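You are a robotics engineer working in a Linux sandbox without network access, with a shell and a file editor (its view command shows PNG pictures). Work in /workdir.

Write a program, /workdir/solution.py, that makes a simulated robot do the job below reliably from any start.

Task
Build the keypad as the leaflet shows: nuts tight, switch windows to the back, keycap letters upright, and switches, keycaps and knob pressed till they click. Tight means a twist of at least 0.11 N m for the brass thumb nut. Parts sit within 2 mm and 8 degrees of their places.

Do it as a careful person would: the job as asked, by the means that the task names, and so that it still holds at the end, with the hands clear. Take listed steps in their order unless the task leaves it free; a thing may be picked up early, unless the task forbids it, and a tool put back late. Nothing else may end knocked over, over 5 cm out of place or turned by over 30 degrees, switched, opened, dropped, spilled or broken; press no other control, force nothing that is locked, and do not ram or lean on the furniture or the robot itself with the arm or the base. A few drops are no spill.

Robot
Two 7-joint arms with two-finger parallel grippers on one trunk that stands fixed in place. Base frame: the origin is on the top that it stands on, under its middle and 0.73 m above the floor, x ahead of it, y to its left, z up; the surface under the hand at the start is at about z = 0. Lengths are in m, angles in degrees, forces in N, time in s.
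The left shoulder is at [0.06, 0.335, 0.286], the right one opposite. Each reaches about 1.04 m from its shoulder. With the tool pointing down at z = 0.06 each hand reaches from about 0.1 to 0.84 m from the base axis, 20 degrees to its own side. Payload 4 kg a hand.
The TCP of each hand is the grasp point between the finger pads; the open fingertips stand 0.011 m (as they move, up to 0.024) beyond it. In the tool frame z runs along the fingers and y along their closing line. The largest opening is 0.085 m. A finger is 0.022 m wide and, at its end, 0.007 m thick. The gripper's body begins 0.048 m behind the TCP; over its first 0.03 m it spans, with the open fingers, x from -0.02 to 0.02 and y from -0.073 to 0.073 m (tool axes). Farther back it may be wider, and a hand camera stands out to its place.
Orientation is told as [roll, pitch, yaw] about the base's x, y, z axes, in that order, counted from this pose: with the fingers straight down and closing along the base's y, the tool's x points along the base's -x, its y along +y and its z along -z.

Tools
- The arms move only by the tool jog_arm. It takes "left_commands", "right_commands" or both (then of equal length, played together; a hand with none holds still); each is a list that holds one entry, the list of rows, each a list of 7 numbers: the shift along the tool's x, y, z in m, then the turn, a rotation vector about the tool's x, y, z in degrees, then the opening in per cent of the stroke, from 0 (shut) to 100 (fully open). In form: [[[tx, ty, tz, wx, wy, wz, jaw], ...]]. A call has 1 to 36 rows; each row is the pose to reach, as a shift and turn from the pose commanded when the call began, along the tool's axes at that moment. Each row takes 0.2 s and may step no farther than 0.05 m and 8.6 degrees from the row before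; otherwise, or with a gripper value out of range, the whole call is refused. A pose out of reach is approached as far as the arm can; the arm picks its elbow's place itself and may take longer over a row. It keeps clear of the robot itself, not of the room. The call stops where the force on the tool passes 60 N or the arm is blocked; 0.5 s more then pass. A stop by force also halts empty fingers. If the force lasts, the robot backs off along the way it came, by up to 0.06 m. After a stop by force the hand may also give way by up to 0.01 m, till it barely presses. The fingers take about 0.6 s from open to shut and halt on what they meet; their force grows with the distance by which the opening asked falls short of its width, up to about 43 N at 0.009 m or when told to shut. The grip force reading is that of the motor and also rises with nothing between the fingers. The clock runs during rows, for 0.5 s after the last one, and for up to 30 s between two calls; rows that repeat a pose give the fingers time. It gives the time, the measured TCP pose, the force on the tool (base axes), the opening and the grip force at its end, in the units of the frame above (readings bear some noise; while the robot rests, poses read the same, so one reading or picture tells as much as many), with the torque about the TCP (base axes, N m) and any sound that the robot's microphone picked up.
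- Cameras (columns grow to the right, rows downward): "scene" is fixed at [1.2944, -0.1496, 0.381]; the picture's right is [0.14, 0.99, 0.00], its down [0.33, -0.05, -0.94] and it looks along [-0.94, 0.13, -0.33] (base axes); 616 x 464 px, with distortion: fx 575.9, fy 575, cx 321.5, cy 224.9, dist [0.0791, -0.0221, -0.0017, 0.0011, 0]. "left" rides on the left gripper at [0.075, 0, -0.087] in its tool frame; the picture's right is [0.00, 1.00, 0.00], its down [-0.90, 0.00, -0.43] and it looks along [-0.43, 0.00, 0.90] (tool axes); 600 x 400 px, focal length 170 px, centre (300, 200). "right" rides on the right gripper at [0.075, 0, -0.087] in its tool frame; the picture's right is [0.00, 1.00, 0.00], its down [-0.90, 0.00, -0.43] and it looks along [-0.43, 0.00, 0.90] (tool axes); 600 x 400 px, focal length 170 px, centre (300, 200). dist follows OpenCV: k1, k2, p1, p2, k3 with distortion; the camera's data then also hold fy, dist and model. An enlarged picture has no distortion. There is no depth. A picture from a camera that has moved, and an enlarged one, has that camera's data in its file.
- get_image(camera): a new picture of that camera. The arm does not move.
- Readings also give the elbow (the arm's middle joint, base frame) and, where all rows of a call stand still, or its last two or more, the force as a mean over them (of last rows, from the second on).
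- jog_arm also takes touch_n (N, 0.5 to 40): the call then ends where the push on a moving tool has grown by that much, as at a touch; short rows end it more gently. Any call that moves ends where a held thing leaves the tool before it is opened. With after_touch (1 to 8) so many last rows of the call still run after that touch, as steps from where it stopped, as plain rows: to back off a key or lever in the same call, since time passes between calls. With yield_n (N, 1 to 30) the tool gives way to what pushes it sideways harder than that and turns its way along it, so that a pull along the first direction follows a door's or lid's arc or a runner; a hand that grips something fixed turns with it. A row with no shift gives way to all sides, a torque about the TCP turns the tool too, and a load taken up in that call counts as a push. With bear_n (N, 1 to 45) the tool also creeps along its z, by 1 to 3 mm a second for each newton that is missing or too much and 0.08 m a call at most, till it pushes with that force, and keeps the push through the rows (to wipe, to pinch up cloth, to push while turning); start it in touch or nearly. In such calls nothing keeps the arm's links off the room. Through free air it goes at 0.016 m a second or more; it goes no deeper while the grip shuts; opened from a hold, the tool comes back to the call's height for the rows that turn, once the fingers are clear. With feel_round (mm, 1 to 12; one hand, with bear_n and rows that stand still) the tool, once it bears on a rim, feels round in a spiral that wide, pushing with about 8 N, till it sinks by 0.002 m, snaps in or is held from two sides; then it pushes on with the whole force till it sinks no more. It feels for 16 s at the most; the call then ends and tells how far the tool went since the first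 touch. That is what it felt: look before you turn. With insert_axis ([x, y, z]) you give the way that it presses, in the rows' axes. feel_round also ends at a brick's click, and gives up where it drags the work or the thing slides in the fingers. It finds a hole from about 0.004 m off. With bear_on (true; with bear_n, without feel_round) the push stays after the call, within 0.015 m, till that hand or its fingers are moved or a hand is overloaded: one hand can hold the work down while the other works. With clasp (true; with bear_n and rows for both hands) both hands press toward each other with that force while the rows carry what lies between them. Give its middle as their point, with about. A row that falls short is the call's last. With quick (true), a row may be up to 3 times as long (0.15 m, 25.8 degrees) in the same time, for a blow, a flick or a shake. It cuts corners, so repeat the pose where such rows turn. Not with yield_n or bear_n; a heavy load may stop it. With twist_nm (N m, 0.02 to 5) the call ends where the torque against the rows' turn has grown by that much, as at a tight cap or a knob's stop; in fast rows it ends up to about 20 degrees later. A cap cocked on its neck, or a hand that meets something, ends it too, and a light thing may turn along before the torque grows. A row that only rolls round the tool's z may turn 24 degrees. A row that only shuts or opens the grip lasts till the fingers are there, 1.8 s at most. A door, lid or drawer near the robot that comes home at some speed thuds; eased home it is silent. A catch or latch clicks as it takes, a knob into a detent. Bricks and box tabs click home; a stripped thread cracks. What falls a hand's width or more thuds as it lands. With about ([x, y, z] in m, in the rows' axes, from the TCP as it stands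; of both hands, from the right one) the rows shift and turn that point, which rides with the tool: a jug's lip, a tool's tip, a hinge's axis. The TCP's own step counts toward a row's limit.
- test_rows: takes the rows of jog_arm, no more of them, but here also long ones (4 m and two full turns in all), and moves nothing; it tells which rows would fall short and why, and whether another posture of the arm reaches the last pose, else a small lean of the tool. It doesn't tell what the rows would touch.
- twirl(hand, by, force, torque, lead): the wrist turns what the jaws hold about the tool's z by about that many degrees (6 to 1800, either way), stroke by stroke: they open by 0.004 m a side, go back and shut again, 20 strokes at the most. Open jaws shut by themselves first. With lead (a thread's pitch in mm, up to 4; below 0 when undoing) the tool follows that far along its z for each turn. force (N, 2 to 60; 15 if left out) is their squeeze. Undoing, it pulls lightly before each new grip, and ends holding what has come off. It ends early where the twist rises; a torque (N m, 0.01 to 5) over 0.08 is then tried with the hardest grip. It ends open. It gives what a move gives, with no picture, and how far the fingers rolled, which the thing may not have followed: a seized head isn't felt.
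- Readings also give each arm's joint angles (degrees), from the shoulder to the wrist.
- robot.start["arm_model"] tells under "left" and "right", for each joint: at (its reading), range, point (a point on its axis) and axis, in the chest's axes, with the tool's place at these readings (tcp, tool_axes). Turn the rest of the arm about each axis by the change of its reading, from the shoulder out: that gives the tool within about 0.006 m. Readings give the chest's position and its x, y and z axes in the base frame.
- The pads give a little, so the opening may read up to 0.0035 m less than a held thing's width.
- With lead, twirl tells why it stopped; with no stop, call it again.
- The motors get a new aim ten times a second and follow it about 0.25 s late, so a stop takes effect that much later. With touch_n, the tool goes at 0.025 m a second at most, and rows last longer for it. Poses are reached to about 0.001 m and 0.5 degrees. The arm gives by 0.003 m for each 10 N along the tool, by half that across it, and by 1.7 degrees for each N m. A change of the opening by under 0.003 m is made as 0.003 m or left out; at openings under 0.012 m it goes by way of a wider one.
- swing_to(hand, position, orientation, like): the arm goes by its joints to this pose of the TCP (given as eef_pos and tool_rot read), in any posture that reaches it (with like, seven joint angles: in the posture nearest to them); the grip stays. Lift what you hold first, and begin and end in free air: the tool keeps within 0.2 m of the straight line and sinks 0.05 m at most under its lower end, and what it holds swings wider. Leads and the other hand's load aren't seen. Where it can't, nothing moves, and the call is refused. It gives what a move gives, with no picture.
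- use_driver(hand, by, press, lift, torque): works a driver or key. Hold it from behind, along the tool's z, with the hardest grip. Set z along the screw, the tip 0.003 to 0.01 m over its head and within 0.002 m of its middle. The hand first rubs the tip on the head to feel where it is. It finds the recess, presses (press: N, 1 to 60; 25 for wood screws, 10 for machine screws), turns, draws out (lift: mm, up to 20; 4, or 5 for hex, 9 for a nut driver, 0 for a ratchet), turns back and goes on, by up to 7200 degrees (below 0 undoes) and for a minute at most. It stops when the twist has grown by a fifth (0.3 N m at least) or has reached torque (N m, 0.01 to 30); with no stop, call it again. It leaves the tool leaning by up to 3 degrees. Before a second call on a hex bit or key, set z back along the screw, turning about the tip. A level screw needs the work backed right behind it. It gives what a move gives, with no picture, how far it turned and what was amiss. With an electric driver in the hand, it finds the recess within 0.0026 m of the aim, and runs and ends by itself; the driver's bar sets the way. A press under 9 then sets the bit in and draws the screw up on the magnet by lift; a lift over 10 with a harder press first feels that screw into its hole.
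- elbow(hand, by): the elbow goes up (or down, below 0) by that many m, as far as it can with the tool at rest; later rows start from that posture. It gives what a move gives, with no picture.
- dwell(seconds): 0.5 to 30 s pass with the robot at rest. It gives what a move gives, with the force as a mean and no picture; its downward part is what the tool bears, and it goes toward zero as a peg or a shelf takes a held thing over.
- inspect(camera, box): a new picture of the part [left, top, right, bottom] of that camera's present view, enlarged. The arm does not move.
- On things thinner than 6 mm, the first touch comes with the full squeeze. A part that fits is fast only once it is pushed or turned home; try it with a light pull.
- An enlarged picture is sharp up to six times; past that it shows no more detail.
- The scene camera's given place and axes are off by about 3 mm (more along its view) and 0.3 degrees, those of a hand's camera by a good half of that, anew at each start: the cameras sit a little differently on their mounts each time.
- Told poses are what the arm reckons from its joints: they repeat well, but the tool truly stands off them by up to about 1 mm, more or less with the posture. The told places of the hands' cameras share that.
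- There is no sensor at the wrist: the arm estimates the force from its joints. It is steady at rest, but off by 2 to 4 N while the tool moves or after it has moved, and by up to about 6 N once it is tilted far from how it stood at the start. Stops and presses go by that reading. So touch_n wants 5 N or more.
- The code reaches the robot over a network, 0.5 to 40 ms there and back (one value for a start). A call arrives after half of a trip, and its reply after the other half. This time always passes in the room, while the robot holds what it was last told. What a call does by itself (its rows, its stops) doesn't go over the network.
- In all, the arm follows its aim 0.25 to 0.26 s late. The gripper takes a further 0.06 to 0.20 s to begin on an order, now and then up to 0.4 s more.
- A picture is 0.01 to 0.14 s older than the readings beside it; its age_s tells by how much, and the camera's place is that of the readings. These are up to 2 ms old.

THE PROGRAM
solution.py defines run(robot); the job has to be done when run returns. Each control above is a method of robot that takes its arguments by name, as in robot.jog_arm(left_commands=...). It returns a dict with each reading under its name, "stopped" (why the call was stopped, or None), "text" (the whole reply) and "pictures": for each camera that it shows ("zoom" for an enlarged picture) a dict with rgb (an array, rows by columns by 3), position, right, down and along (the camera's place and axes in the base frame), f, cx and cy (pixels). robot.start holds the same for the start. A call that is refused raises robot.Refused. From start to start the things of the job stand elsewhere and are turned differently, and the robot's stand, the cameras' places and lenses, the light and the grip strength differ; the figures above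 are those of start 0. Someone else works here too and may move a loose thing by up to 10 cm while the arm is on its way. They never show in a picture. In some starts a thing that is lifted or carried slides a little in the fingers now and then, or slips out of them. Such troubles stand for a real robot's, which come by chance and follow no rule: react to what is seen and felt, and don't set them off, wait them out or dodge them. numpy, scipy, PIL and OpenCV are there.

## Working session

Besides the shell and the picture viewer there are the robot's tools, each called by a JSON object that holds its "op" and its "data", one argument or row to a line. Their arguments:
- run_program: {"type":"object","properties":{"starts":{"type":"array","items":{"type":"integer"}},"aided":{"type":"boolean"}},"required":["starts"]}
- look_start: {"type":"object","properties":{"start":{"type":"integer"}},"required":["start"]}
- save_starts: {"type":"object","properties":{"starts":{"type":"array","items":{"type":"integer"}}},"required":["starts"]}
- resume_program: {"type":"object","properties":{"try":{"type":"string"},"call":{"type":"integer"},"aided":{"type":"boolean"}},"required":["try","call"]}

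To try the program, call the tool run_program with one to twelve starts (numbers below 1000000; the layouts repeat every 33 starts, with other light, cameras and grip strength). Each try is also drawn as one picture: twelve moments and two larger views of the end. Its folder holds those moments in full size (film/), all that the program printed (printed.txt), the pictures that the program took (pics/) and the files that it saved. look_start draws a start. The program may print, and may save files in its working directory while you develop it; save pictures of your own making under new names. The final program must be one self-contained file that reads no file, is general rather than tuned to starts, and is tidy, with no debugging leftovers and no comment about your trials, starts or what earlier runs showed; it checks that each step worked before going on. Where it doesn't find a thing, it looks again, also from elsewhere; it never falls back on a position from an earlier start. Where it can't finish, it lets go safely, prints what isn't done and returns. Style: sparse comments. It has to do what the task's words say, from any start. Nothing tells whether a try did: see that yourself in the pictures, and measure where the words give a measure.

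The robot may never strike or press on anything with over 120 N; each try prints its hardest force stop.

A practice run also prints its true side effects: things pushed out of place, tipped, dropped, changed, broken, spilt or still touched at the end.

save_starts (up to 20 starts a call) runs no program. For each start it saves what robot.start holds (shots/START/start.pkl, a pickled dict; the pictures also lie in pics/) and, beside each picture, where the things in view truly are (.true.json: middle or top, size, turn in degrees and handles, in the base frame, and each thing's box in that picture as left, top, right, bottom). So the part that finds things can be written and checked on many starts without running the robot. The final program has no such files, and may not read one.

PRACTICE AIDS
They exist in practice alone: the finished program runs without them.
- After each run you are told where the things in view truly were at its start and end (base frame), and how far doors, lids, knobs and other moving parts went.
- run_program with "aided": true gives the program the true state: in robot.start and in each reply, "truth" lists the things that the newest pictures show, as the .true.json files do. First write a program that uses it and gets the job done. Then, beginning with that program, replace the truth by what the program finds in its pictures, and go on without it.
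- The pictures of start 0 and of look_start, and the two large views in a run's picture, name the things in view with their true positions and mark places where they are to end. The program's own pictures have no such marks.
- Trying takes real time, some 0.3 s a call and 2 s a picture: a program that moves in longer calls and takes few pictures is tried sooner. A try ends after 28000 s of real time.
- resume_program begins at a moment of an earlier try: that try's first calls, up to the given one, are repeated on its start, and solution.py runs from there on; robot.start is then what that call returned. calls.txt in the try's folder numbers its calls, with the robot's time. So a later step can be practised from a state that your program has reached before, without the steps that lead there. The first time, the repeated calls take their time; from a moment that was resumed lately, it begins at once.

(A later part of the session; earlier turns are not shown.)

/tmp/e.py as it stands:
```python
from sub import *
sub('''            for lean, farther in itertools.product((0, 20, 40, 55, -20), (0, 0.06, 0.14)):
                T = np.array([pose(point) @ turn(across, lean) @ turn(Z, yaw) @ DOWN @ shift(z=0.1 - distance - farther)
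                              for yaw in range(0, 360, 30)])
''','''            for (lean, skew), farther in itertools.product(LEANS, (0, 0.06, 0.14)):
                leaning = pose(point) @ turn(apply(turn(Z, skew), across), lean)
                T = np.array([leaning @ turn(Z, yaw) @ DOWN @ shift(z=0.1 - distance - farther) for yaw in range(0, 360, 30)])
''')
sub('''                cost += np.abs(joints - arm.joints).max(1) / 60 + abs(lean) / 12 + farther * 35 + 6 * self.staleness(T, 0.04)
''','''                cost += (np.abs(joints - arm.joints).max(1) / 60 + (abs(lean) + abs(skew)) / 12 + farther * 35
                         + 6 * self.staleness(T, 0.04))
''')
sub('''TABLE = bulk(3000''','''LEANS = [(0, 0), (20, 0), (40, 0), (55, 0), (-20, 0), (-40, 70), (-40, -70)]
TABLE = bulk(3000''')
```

{"op": "run_program", "data": {
  "starts": [200,201,202,203,204,205,206,207,208,209]
}}

```text
start 200: the program ran to its end; ended at 1089 s after 755 calls; force stops 0; side effects: none; picture: runs/036_start200/film.png
truly, at the start (base frame, m): keypad base middle [0.617, -0.121, 0.016], turned 164.0 degrees; keypad circuit board middle [0.639, -0.017, 0.01], turned -176.0 degrees; switch plate middle [0.828, -0.14, 0.019], turned 178.0 degrees; brass thumb nut middle [0.841, 0.073, 0.006], turned -5.0 degrees; brass thumb nut middle [0.623, 0.087, 0.006], turned 3.0 degrees; yellow key switch middle [0.376, -0.156, 0.009], turned -8.0 degrees; red key switch middle [0.239, 0.116, 0.009], turned 20.0 degrees; green key switch middle [0.523, 0.126, 0.009], turned -41.0 degrees; blue key switch middle [0.5, 0.013, 0.009], turned 118.0 degrees; purple key switch middle [0.483, -0.111, 0.009], turned 65.0 degrees; yellow keycap middle [0.617, 0.158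, 0.005], turned -2.0 degrees; red keycap middle [0.397, -0.114, 0.005], turned 58.0 degrees; green keycap middle [0.465, 0.078, 0.005], turned 141.0 degrees; blue keycap middle [0.281, -0.089, 0.005], turned -118.0 degrees; purple keycap middle [0.295, 0.158, 0.005], turned 91.0 degrees; volume knob middle [0.566, 0.125, 0.008], turned 64.0 degrees
truly, at the end (base frame, m): keypad base middle [0.447, 0.189, 0.016], turned -147.0 degrees; keypad circuit board middle [0.448, 0.189, 0.024], turned -147.0 degrees; switch plate middle [0.448, 0.189, 0.018], turned -147.0 degrees; brass thumb nut middle [0.517, 0.225, 0.027], turned 15.0 degrees; brass thumb nut middle [0.386, 0.141, 0.027], turned 6.0 degrees; yellow key switch middle [0.441, 0.196, 0.022], turned -147.0 degrees; red key switch middle [0.451, 0.18, 0.022], turned -147.0 degrees; green key switch middle [0.457, 0.206, 0.022], turned -147.0 degrees; blue key switch middle [0.425, 0.186, 0.022], turned -147.0 degrees; purple key switch middle [0.398, 0.169, 0.022], turned -147.0 degrees; yellow keycap middle [0.441, 0.196, 0.033], turned -147.0 degrees; red keycap middle [0.451, 0.18, 0.033], turned -147.0 degrees; green keycap middle [0.457, 0.206, 0.033], turned -147.0 degrees; blue keycap middle [0.425, 0.186, 0.033], turned -148.0 degrees; purple keycap middle [0.398, 0.169, 0.033], turned -147.0 degrees; volume knob middle [0.486, 0.214, 0.031], turned 91.0 degrees
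the red keycap is not where it should be
The keypad is built.

start 201: the program ran to its end; ended at 1047 s after 718 calls; force stops 0; side effects: none; picture: runs/036_start201/film.png
truly, at the start (base frame, m): keypad base middle [0.098, 0.133, 0.016], turned -105.0 degrees; keypad circuit board middle [0.252, 0.178, 0.022], turned -69.0 degrees; switch plate middle [0.361, 0.245, 0.019], turned -73.0 degrees; brass thumb nut middle [0.312, 0.411, 0.006], turned -110.0 degrees; brass thumb nut middle [0.343, 0.113, 0.006], turned -43.0 degrees; yellow key switch middle [0.418, -0.384, 0.009], turned 125.0 degrees; red key switch middle [0.397, -0.275, 0.009], turned -41.0 degrees; green key switch middle [0.371, -0.042, 0.009], turned 2.0 degrees; blue key switch middle [0.246, -0.401, 0.009], turned 92.0 degrees; purple key switch middle [0.461, 0.063, 0.009], turned -169.0 degrees; yellow keycap middle [0.161, -0.077, 0.005], turned -175.0 degrees; red keycap middle [0.365, -0.081, 0.005], turned 161.0 degrees; green keycap middle [0.182, -0.188, 0.005], turned -50.0 degrees; blue keycap middle [0.383, 0.088, 0.005], turned -53.0 degrees; purple keycap middle [0.316, -0.057, 0.005], turned -71.0 degrees; volume knob middle [0.109, 0.268, 0.008], turned 82.0 degrees
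truly, at the end (base frame, m): keypad base middle [0.269, 0.03, 0.016], turned 173.0 degrees; keypad circuit board middle [0.269, 0.03, 0.024], turned 173.0 degrees; switch plate middle [0.269, 0.03, 0.018], turned 173.0 degrees; brass thumb nut middle [0.346, 0.012, 0.027], turned 131.0 degrees; brass thumb nut middle [0.191, 0.031, 0.027], turned -109.0 degrees; yellow key switch middle [0.268, 0.039, 0.022], turned 173.0 degrees; red key switch middle [0.266, 0.021, 0.022], turned 173.0 degrees; green key switch middle [0.287, 0.037, 0.022], turned 173.0 degrees; blue key switch middle [0.25, 0.042, 0.022], turned 173.0 degrees; purple key switch middle [0.218, 0.046, 0.022], turned 173.0 degrees; yellow keycap middle [0.268, 0.039, 0.033], turned 173.0 degrees; red keycap middle [0.266, 0.021, 0.033], turned 173.0 degrees; green keycap middle [0.287, 0.037, 0.033], turned 173.0 degrees; blue keycap middle [0.25, 0.042, 0.033], turned 173.0 degrees; purple keycap middle [0.218, 0.046, 0.033], turned 173.0 degrees; volume knob middle [0.315, 0.024, 0.031], turned 91.0 degrees
The keypad is built.

start 202: the program ran to its end; ended at 1230 s after 803 calls; force stops 0; side effects: none; picture: runs/036_start202/film.png
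truly, at the start (base frame, m): keypad base middle [0.213, -0.01, 0.016], turned -115.0 degrees; keypad circuit board middle [0.354, -0.053, 0.01], turned -83.0 degrees; switch plate middle [0.292, 0.264, 0.019], turned -107.0 degrees; brass thumb nut middle [0.093, 0.104, 0.006], turned -137.0 degrees; brass thumb nut middle [0.082, 0.02, 0.006], turned 109.0 degrees; yellow key switch middle [0.113, 0.028, 0.007], turned -86.0 degrees; red key switch middle [0.208, -0.388, 0.007], turned 4.0 degrees; green key switch middle [0.422, -0.022, 0.009], turned 170.0 degrees; blue key switch middle [0.301, 0.083, 0.009], turned 179.0 degrees; purple key switch middle [0.319, -0.273, 0.009], turned -168.0 degrees; yellow keycap middle [0.133, -0.272, 0.005], turned 163.0 degrees; red keycap middle [0.153, -0.231, 0.005], turned 131.0 degrees; green keycap middle [0.298, -0.402, 0.005], turned -62.0 degrees; blue keycap middle [0.286, -0.289, 0.019], turned 75.0 degrees; purple keycap middle [0.118, -0.175, 0.005], turned -110.0 degrees; volume knob middle [0.436, 0.243, 0.008], turned 39.0 degrees
truly, at the end (base frame, m): keypad base middle [0.375, 0.156, 0.016], turned -86.0 degrees; keypad circuit board middle [0.375, 0.156, 0.024], turned -86.0 degrees; switch plate middle [0.376, 0.156, 0.018], turned -85.0 degrees; brass thumb nut middle [0.378, 0.234, 0.027], turned 125.0 degrees; brass thumb nut middle [0.389, 0.078, 0.027], turned 159.0 degrees; yellow key switch middle [0.366, 0.153, 0.022], turned -85.0 degrees; green key switch middle [0.365, 0.172, 0.022], turned -85.0 degrees; blue key switch middle [0.368, 0.134, 0.022], turned -86.0 degrees; purple key switch middle [0.37, 0.102, 0.022], turned -85.0 degrees; yellow keycap middle [0.366, 0.153, 0.033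], turned -85.0 degrees; red keycap middle [0.385, 0.155, 0.033], turned -86.0 degrees; green keycap middle [0.365, 0.172, 0.033], turned -85.0 degrees; blue keycap middle [0.368, 0.134, 0.033], turned -85.0 degrees; purple keycap middle [0.37, 0.102, 0.033], turned -85.0 degrees; volume knob middle [0.372, 0.202, 0.031], turned 34.0 degrees; board rest middle [0.256, 0.289, 0.008], turned -107.0 degrees
The keypad is built.

start 203: the program ran to its end; ended at 1619 s after 1094 calls; force stops 0; side effects: none; picture: runs/036_start203/film.png
truly, at the start (base frame, m): keypad base middle [0.207, -0.155, 0.016], turned 16.0 degrees; keypad circuit board middle [0.202, 0.175, 0.01], turned 101.0 degrees; switch plate middle [0.418, 0.152, 0.019], turned -85.0 degrees; brass thumb nut middle [0.071, 0.162, 0.006], turned -151.0 degrees; brass thumb nut middle [0.258, 0.039, 0.006], turned 93.0 degrees; yellow key switch middle [0.425, -0.297, 0.009], turned 129.0 degrees; red key switch middle [0.433, -0.372, 0.009], turned -88.0 degrees; green key switch middle [0.256, -0.525, 0.009], turned -46.0 degrees; blue key switch middle [0.435, -0.261, 0.009], turned -166.0 degrees; purple key switch middle [0.409, -0.458, 0.009], turned -121.0 degrees; yellow keycap middle [0.148, -0.376, 0.005], turned 121.0 degrees; red keycap middle [0.312, -0.212, 0.005], turned 57.0 degrees; green keycap middle [0.374, -0.123, 0.005], turned -40.0 degrees; blue keycap middle [0.299, -0.56, 0.005], turned 134.0 degrees; purple keycap middle [0.369, -0.363, 0.005], turned -121.0 degrees; volume knob middle [0.316, -0.029, 0.008], turned 168.0 degrees
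truly, at the end (base frame, m): keypad base middle [0.383, 0.0, 0.016], turned 113.0 degrees; keypad circuit board middle [0.383, 0.0, 0.024], turned 113.0 degrees; switch plate middle [0.383, 0.0, 0.018], turned 113.0 degrees; brass thumb nut middle [0.346, 0.069, 0.027], turned 124.0 degrees; brass thumb nut middle [0.406, -0.075, 0.027], turned 57.0 degrees; yellow key switch middle [0.391, 0.006, 0.022], turned 113.0 degrees; red key switch middle [0.374, -0.001, 0.022], turned 113.0 degrees; blue key switch middle [0.384, 0.023, 0.022], turned 113.0 degrees; purple key switch middle [0.372, 0.053, 0.022], turned 113.0 degrees; yellow keycap middle [0.391, 0.006, 0.033], turned 113.0 degrees; red keycap middle [0.374, -0.001, 0.033], turned 113.0 degrees; green keycap middle [0.399, -0.012, 0.033], turned 113.0 degrees; blue keycap middle [0.384, 0.023, 0.033], turned 113.0 degrees; purple keycap middle [0.372, 0.053, 0.033], turned 113.0 degrees; volume knob middle [0.401, -0.042, 0.031], turned 159.0 degrees; keypad leaflet middle [0.572, -0.07, 0.133], turned -89.0 degrees
the left nut is not where it should be
the blue keycap is not where it should be
the red keycap is not where it should be
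The keypad is built.

start 204: the program ran to its end; ended at 1143 s after 768 calls; force stops 0; side effects: none; picture: runs/036_start204/film.png
truly, at the start (base frame, m): keypad base middle [0.24, 0.149, 0.016], turned 165.0 degrees; keypad circuit board middle [0.284, 0.342, 0.01], turned -82.0 degrees; switch plate middle [0.428, 0.339, 0.019], turned -81.0 degrees; brass thumb nut middle [0.089, 0.187, 0.006], turned 84.0 degrees; brass thumb nut middle [0.428, 0.148, 0.006], turned -151.0 degrees; yellow key switch middle [0.452, 0.036, 0.009], turned -29.0 degrees; red key switch middle [0.184, -0.312, 0.009], turned 8.0 degrees; green key switch middle [0.316, 0.028, 0.009], turned 62.0 degrees; blue key switch middle [0.442, -0.219, 0.009], turned -8.0 degrees; purple key switch middle [0.425, 0.09, 0.009], turned 95.0 degrees; yellow keycap middle [0.106, 0.04, 0.005], turned -169.0 degrees; red keycap middle [0.453, -0.068, 0.005], turned 86.0 degrees; green keycap middle [0.151, 0.034, 0.005], turned 40.0 degrees; blue keycap middle [0.137, -0.105, 0.005], turned -20.0 degrees; purple keycap middle [0.226, -0.09, 0.005], turned 145.0 degrees; volume knob middle [0.103, 0.233, 0.008], turned 82.0 degrees
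truly, at the end (base frame, m): keypad base middle [0.289, 0.11, 0.016], turned 165.0 degrees; keypad circuit board middle [0.289, 0.11, 0.024], turned 165.0 degrees; switch plate middle [0.289, 0.11, 0.018], turned 165.0 degrees; brass thumb nut middle [0.211, 0.122, 0.027], turned 31.0 degrees; brass thumb nut middle [0.362, 0.081, 0.027], turned -174.0 degrees; yellow key switch middle [0.29, 0.119, 0.022], turned 165.0 degrees; purple key switch middle [0.241, 0.133, 0.022], turned 164.0 degrees; yellow keycap middle [0.29, 0.119, 0.033], turned 164.0 degrees; red keycap middle [0.285, 0.101, 0.033], turned 165.0 degrees; green keycap middle [0.308, 0.114, 0.033], turned 165.0 degrees; blue keycap middle [0.271, 0.124, 0.033], turned 164.0 degrees; purple keycap middle [0.241, 0.133, 0.033], turned 165.0 degrees; volume knob middle [0.333, 0.097, 0.031], turned 14.0 degrees; black parts block middle [0.291, -0.102, 0.007], turned -93.0 degrees; board rest middle [0.385, 0.345, 0.008], turned -81.0 degrees; keypad leaflet middle [0.605, 0.069, 0.133], turned -86.0 degrees
the keypad is not where it was
the keypad is not where it was
the red switch is not where it should be
The keypad is built.

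start 205: the program ran to its end; ended at 1202 s after 903 calls; force stops 1, the hardest at 72 N; side effects: none; picture: runs/036_start205/film.png
truly, at the start (base frame, m): keypad base middle [0.492, -0.06, 0.016], turned 4.0 degrees; keypad circuit board middle [0.234, -0.148, 0.01], turned -21.0 degrees; switch plate middle [0.211, 0.034, 0.019], turned 26.0 degrees; brass thumb nut middle [0.333, -0.052, 0.006], turned 109.0 degrees; brass thumb nut middle [0.465, 0.002, 0.006], turned -146.0 degrees; yellow key switch middle [0.817, 0.132, 0.009], turned 92.0 degrees; red key switch middle [0.653, 0.14, 0.009], turned 153.0 degrees; green key switch middle [0.876, -0.071, 0.009], turned -168.0 degrees; blue key switch middle [0.403, 0.132, 0.009], turned -83.0 degrees; purple key switch middle [0.524, 0.049, 0.009], turned 115.0 degrees; yellow keycap middle [0.459, 0.088, 0.005], turned 97.0 degrees; red keycap middle [0.658, -0.173, 0.005], turned -162.0 degrees; green keycap middle [0.569, 0.033, 0.005], turned 79.0 degrees; blue keycap middle [0.639, 0.072, 0.019], turned -49.0 degrees; purple keycap middle [0.687, 0.058, 0.019], turned 49.0 degrees; volume knob middle [0.488, -0.237, 0.008], turned 158.0 degrees
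truly, at the end (base frame, m): keypad base middle [0.488, -0.062, 0.016], turned 1.0 degrees; keypad circuit board middle [0.488, -0.062, 0.024], turned 1.0 degrees; switch plate middle [0.488, -0.062, 0.018], turned 1.0 degrees; brass thumb nut middle [0.566, -0.053, 0.027], turned 139.0 degrees; brass thumb nut middle [0.41, -0.055, 0.027], turned -165.0 degrees; yellow key switch middle [0.49, -0.072, 0.022], turned 1.0 degrees; red key switch middle [0.49, -0.053, 0.022], turned 1.0 degrees; green key switch middle [0.471, -0.072, 0.022], turned 1.0 degrees; blue key switch middle [0.509, -0.071, 0.022], turned 1.0 degrees; purple key switch middle [0.541, -0.071, 0.022], turned 1.0 degrees; yellow keycap middle [0.49, -0.072, 0.033], turned 1.0 degrees; red keycap middle [0.49, -0.053, 0.033], turned 1.0 degrees; green keycap middle [0.471, -0.072, 0.033], turned 1.0 degrees; blue keycap middle [0.509, -0.071, 0.033], turned 1.0 degrees; purple keycap middle [0.541, -0.071, 0.033], turned 1.0 degrees; volume knob middle [0.442, -0.062, 0.031], turned -123.0 degrees
The keypad is built.

start 206: the program ran to its end; ended at 924 s after 679 calls; force stops 0; side effects: none; picture: runs/036_start206/film.png
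truly, at the start (base frame, m): keypad base middle [0.682, 0.178, 0.016], turned -36.0 degrees; keypad circuit board middle [0.694, 0.025, 0.01], turned 173.0 degrees; switch plate middle [0.9, -0.002, 0.019], turned -167.0 degrees; brass thumb nut middle [0.753, -0.038, 0.006], turned 166.0 degrees; brass thumb nut middle [0.532, -0.037, 0.006], turned 21.0 degrees; yellow key switch middle [0.175, -0.038, 0.009], turned -155.0 degrees; red key switch middle [0.516, 0.081, 0.009], turned -40.0 degrees; green key switch middle [0.355, -0.099, 0.009], turned -108.0 degrees; blue key switch middle [0.525, 0.117, 0.009], turned -72.0 degrees; purple key switch middle [0.495, 0.17, 0.009], turned 1.0 degrees; yellow keycap middle [0.563, 0.017, 0.005], turned 21.0 degrees; red keycap middle [0.286, -0.119, 0.005], turned 16.0 degrees; green keycap middle [0.66, -0.087, 0.005], turned -173.0 degrees; blue keycap middle [0.196, 0.066, 0.005], turned 154.0 degrees; purple keycap middle [0.435, 0.087, 0.005], turned 62.0 degrees; volume knob middle [0.611, -0.096, 0.008], turned -22.0 degrees
truly, at the end (base frame, m): keypad base middle [0.336, 0.149, 0.016], turned 14.0 degrees; keypad circuit board middle [0.336, 0.149, 0.024], turned 14.0 degrees; switch plate middle [0.336, 0.149, 0.018], turned 14.0 degrees; brass thumb nut middle [0.41, 0.176, 0.027], turned 145.0 degrees; brass thumb nut middle [0.258, 0.138, 0.027], turned 53.0 degrees; yellow key switch middle [0.34, 0.14, 0.022], turned 14.0 degrees; red key switch middle [0.336, 0.159, 0.022], turned 14.0 degrees; green key switch middle [0.322, 0.136, 0.022], turned 14.0 degrees; blue key switch middle [0.359, 0.145, 0.022], turned 14.0 degrees; purple key switch middle [0.39, 0.153, 0.022], turned 14.0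 degrees; yellow keycap middle [0.34, 0.14, 0.033], turned 14.0 degrees; red keycap middle [0.336, 0.159, 0.033], turned 14.0 degrees; green keycap middle [0.322, 0.136, 0.033], turned 14.0 degrees; blue keycap middle [0.359, 0.145, 0.033], turned 14.0 degrees; purple keycap middle [0.39, 0.153, 0.033], turned 14.0 degrees; volume knob middle [0.291, 0.138, 0.031], turned 19.0 degrees
The keypad is built.

start 207: the program ran to its end; ended at 1109 s after 758 calls; force stops 0; side effects: none; picture: runs/036_start207/film.png
truly, at the start (base frame, m): keypad base middle [0.17, 0.144, 0.016], turned 92.0 degrees; keypad circuit board middle [0.258, 0.408, 0.01], turned 127.0 degrees; switch plate middle [0.382, 0.24, 0.019], turned -90.0 degrees; brass thumb nut middle [0.328, 0.049, 0.006], turned 41.0 degrees; brass thumb nut middle [0.162, 0.281, 0.006], turned 153.0 degrees; yellow key switch middle [0.138, -0.027, 0.009], turned 79.0 degrees; red key switch middle [0.394, -0.398, 0.009], turned 172.0 degrees; green key switch middle [0.202, 0.005, 0.009], turned 48.0 degrees; blue key switch middle [0.357, -0.033, 0.009], turned 46.0 degrees; purple key switch middle [0.453, -0.158, 0.009], turned -62.0 degrees; yellow keycap middle [0.267, 0.006, 0.005], turned -131.0 degrees; red keycap middle [0.284, -0.444, 0.005], turned -140.0 degrees; green keycap middle [0.295, 0.139, 0.005], turned 172.0 degrees; blue keycap middle [0.425, -0.295, 0.005], turned 159.0 degrees; purple keycap middle [0.223, -0.114, 0.005], turned -110.0 degrees; volume knob middle [0.219, -0.076, 0.008], turned 42.0 degrees
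truly, at the end (base frame, m): keypad base middle [0.338, -0.166, 0.016], turned 111.0 degrees; keypad circuit board middle [0.338, -0.166, 0.024], turned 111.0 degrees; switch plate middle [0.338, -0.166, 0.018], turned 111.0 degrees; brass thumb nut middle [0.303, -0.095, 0.027], turned -25.0 degrees; brass thumb nut middle [0.358, -0.242, 0.027], turned 110.0 degrees; yellow key switch middle [0.346, -0.161, 0.022], turned 111.0 degrees; red key switch middle [0.329, -0.167, 0.022], turned 111.0 degrees; green key switch middle [0.353, -0.179, 0.022], turned 111.0 degrees; blue key switch middle [0.34, -0.143, 0.022], turned 111.0 degrees; purple key switch middle [0.328, -0.113, 0.022], turned 111.0 degrees; yellow keycap middle [0.346, -0.161, 0.033], turned 110.0 degrees; red keycap middle [0.329, -0.167, 0.033], turned 110.0 degrees; green keycap middle [0.353, -0.179, 0.033], turned 111.0 degrees; blue keycap middle [0.34, -0.143, 0.033], turned 111.0 degrees; purple keycap middle [0.328, -0.113, 0.033], turned 110.0 degrees; volume knob middle [0.354, -0.209, 0.031], turned 6.0 degrees
The keypad is built.

start 208: the program ran to its end; ended at 1423 s after 994 calls; force stops 0; side effects: none; picture: runs/036_start208/film.png
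truly, at the start (base frame, m): keypad base middle [0.136, 0.148, 0.016], turned 26.0 degrees; keypad circuit board middle [0.422, 0.043, 0.01], turned 89.0 degrees; switch plate middle [0.284, 0.334, 0.019], turned -99.0 degrees; brass thumb nut middle [0.4, 0.24, 0.006], turned -48.0 degrees; brass thumb nut middle [0.363, 0.024, 0.006], turned -6.0 degrees; yellow key switch middle [0.235, -0.123, 0.009], turned 7.0 degrees; red key switch middle [0.229, -0.297, 0.009], turned 145.0 degrees; green key switch middle [0.228, -0.228, 0.009], turned -66.0 degrees; blue key switch middle [0.44, -0.096, 0.009], turned 149.0 degrees; purple key switch middle [0.474, 0.048, 0.009], turned -128.0 degrees; yellow keycap middle [0.084, -0.076, 0.005], turned -152.0 degrees; red keycap middle [0.154, -0.067, 0.005], turned -13.0 degrees; green keycap middle [0.318, 0.109, 0.005], turned 171.0 degrees; blue keycap middle [0.401, -0.141, 0.005], turned -126.0 degrees; volume knob middle [0.384, 0.431, 0.008], turned -28.0 degrees; keypad leaflet middle [0.6, 0.07, 0.133], turned -89.0 degrees
truly, at the end (base frame, m): keypad base middle [0.499, -0.243, 0.016], turned -29.0 degrees; keypad circuit board middle [0.499, -0.243, 0.024], turned -29.0 degrees; switch plate middle [0.499, -0.243, 0.018], turned -29.0 degrees; brass thumb nut middle [0.435, -0.198, 0.027], turned -44.0 degrees; brass thumb nut middle [0.571, -0.274, 0.027], turned -98.0 degrees; green key switch middle [0.479, -0.243, 0.022], turned -29.0 degrees; blue key switch middle [0.513, -0.262, 0.022], turned -29.0 degrees; purple key switch middle [0.54, -0.277, 0.022], turned -29.0 degrees; yellow keycap middle [0.496, -0.252, 0.033], turned -29.0 degrees; red keycap middle [0.505, -0.236, 0.033], turned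 -29.0 degrees; green keycap middle [0.479, -0.243, 0.033], turned -29.0 degrees; blue keycap middle [0.513, -0.262, 0.033], turned -29.0 degrees; purple keycap middle [0.54, -0.277, 0.033], turned -29.0 degrees; volume knob middle [0.459, -0.22, 0.031], turned -62.0 degrees; black parts block middle [0.305, -0.15, 0.007], turned -90.0 degrees; keypad leaflet middle [0.601, 0.07, 0.133], turned -89.0 degrees
the plate is not where it should be
the plate is not where it should be
the red switch is not where it should be
the red keycap is not where it should be
The keypad is built.

start 209: the program ran to its end; ended at 1202 s after 850 calls; force stops 0; side effects: none; picture: runs/036_start209/film.png
truly, at the start (base frame, m): keypad base middle [0.479, -0.104, 0.016], turned -82.0 degrees; keypad circuit board middle [0.223, -0.159, 0.01], turned -54.0 degrees; switch plate middle [0.27, 0.107, 0.019], turned -9.0 degrees; brass thumb nut middle [0.136, 0.024, 0.006], turned -50.0 degrees; brass thumb nut middle [0.456, 0.098, 0.006], turned 70.0 degrees; yellow key switch middle [0.701, 0.069, 0.009], turned 141.0 degrees; red key switch middle [0.822, -0.067, 0.009], turned 103.0 degrees; green key switch middle [0.823, 0.068, 0.009], turned 20.0 degrees; blue key switch middle [0.469, 0.143, 0.009], turned 177.0 degrees; purple key switch middle [0.699, -0.132, 0.009], turned 84.0 degrees; yellow keycap middle [0.566, -0.03, 0.005], turned 41.0 degrees; red keycap middle [0.604, -0.107, 0.005], turned 38.0 degrees; green keycap middle [0.485, 0.03, 0.005], turned -51.0 degrees; blue keycap middle [0.769, 0.137, 0.005], turned -69.0 degrees; purple keycap middle [0.648, -0.153, 0.005], turned -14.0 degrees; volume knob middle [0.396, -0.03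, 0.008], turned 74.0 degrees
truly, at the end (base frame, m): keypad base middle [0.476, -0.098, 0.016], turned -88.0 degrees; keypad circuit board middle [0.476, -0.098, 0.024], turned -88.0 degrees; switch plate middle [0.476, -0.098, 0.018], turned -88.0 degrees; brass thumb nut middle [0.487, -0.175, 0.027], turned -172.0 degrees; brass thumb nut middle [0.481, -0.019, 0.027], turned 36.0 degrees; yellow key switch middle [0.467, -0.1, 0.022], turned -88.0 degrees; red key switch middle [0.486, -0.099, 0.022], turned -88.0 degrees; green key switch middle [0.466, -0.081, 0.022], turned -88.0 degrees; blue key switch middle [0.468, -0.119, 0.022], turned -88.0 degrees; purple key switch middle [0.469, -0.151, 0.022], turned -88.0 degrees; yellow keycap middle [0.467, -0.1, 0.033], turned -88.0 degrees; red keycap middle [0.486, -0.099, 0.033], turned -88.0 degrees; green keycap middle [0.466, -0.081, 0.033], turned -88.0 degrees; blue keycap middle [0.468, -0.119, 0.033], turned -88.0 degrees; purple keycap middle [0.469, -0.151, 0.033], turned -88.0 degrees; volume knob middle [0.474, -0.052, 0.031], turned 62.0 degrees
the plate is not where it should be
no hand can take the plate
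no hand can take the plate
the green switch sits badly in the fingers
the purple keycap is not where it should be
The keypad is built.
```

View /workdir/runs/036_start205/film.png

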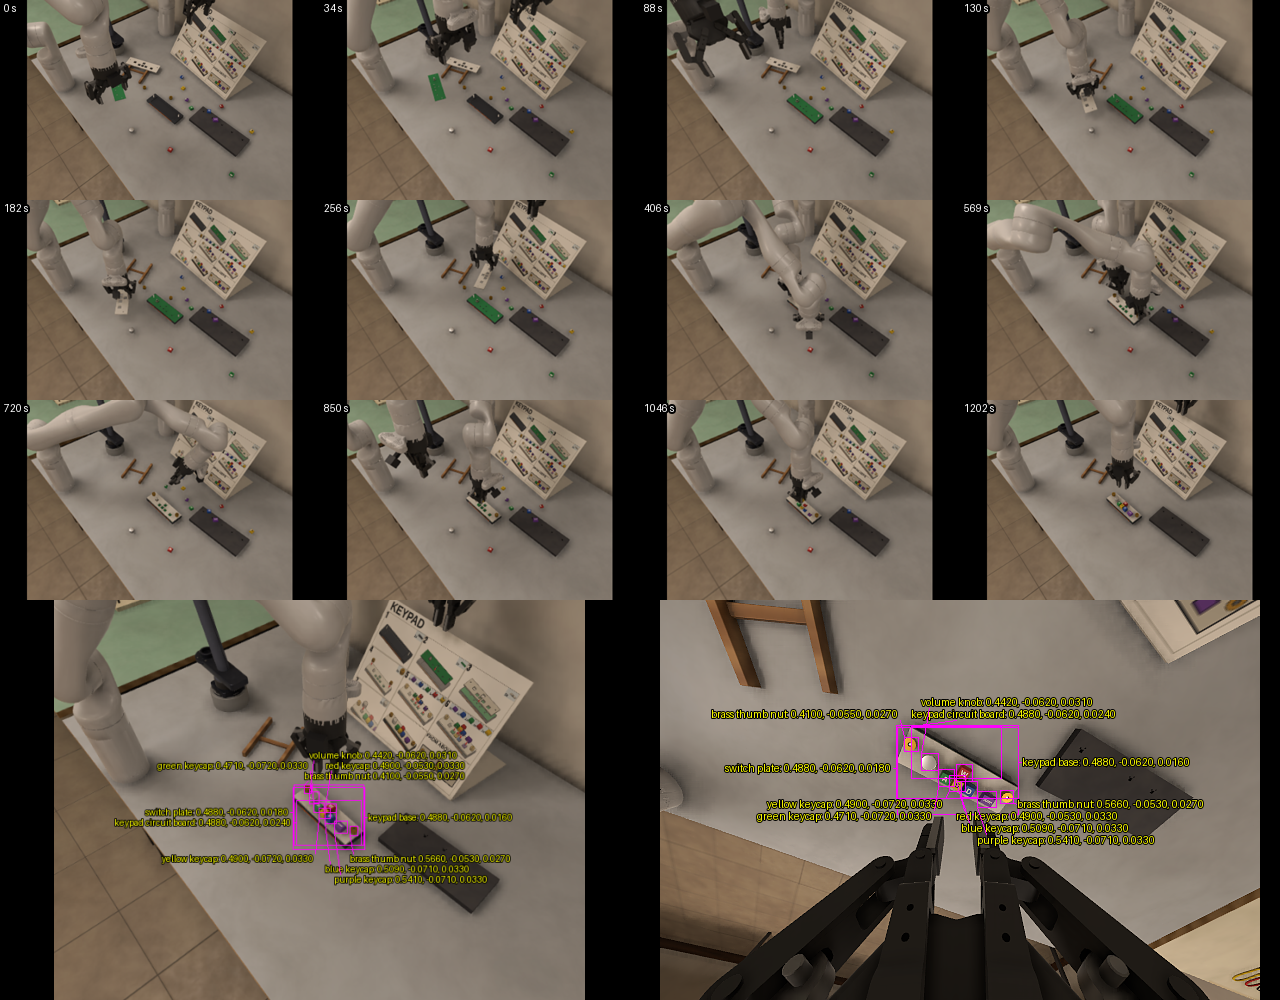

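```bash
cd /workdir/runs/036_start205; ls; head -c 600 calls.txt; grep -n -i 'force\|stop' calls.txt | cut -c1-250 | head; cat printed.txt | cut -c1-300
```

```text
calls.txt
film
film.png
pics
printed.txt
solution.py
1 2.0 s jog_arm
2 3.5 s jog_arm
3 5.9 s swing_to
4 6.8 s jog_arm
5 10.3 s swing_to
6 11.2 s jog_arm
7 11.9 s jog_arm
8 11.9 s inspect
9 11.9 s inspect
10 12.1 s inspect
11 12.1 s inspect
12 13.4 s jog_arm
13 14.2 s jog_arm
14 14.2 s inspect
15 14.3 s inspect
16 14.3 s inspect
17 15.7 s jog_arm
18 16.4 s jog_arm
19 16.4 s inspect
20 16.5 s inspect
21 16.5 s inspect
22 17.2 s jog_arm
23 17.3 s inspect
24 17.3 s inspect
25 17.4 s inspect
26 17.5 s inspect
27 18.8 s jog_arm
28 19.5 s jog_arm
29 19.5 s inspect
30 19.6 s inspect
31 19.7 s inspect
32 21.1 s jog_arm
33 21.8 s jog_arm
34 21.8 s inspectThe keypad is built.
```

```bash
cd /workdir/dev; cp -r src snap/src36; bash build.sh rec.py dbg.py case.py e.py; cp ../solution.py snap/37.py; cat e.py; cat ts.py; cat lg.sh; df -h /workdir | tail -1
```

```text
def run(robot):
    B=Builder(Rec(robot))
    try: B.build();B.finish()
    except (Exception,TimeUp): traceback.print_exc(limit=-3,file=LOG)
    finally:
        builtins.print('NOT DONE',[p.name for p in B.parts if not p.done][:2]);B.robot.save()
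import glob,sys,re
for d in sorted(glob.glob('/workdir/runs/%03d_*'%int(sys.argv[1]))):
    L=open(d+'/log.txt').read().split('\n');out=[];skip=False
    for l in L:
        if 'DROP' in l or 'LOST' in l: skip=True;out.append(l.split()[0]+' '+('D:'+' '.join(l.split('[')[0].split()[2:]) if 'DROP' in l else 'LOST'))
        elif 'TROUBLE' in l:
            if not skip: out.append(l.split()[0]+' '+l.split(' : ')[-1].replace('is not where it should be','?').replace('the ','')[:34])
            skip=False
        elif re.search('shove|push_home|heard|Error',l): out.append(re.sub(r' t\d+/\d+| +(?= )','',l)[:50])
    print('==',d.split('start')[1],L[-2][:30],len(out),'; '.join(out[:26]))
#!/bin/bash
# lg.sh 28_0 [from] [to]: compact log
d=$(printf "/workdir/runs/%03d_start%s" ${1%_*} ${1#*_})
awk -v a=${2:-0} -v b=${3:-9999} '/^#/{n=substr($1,2)+0} n>=a&&n<=b' $d/log.txt | sed -E 's/  +/ /g;s/\[ /[/g;s/ \]/]/g;s/sight_keypad/sight/;s/ None \[\]//;s/check_hold/hold/;s/-0\. /0 /g;s/\. / /g;s/\.\]/]/g' | cut -c1-${W:-150}
/dev/vda        252G  9.2G   73G  12% /
```

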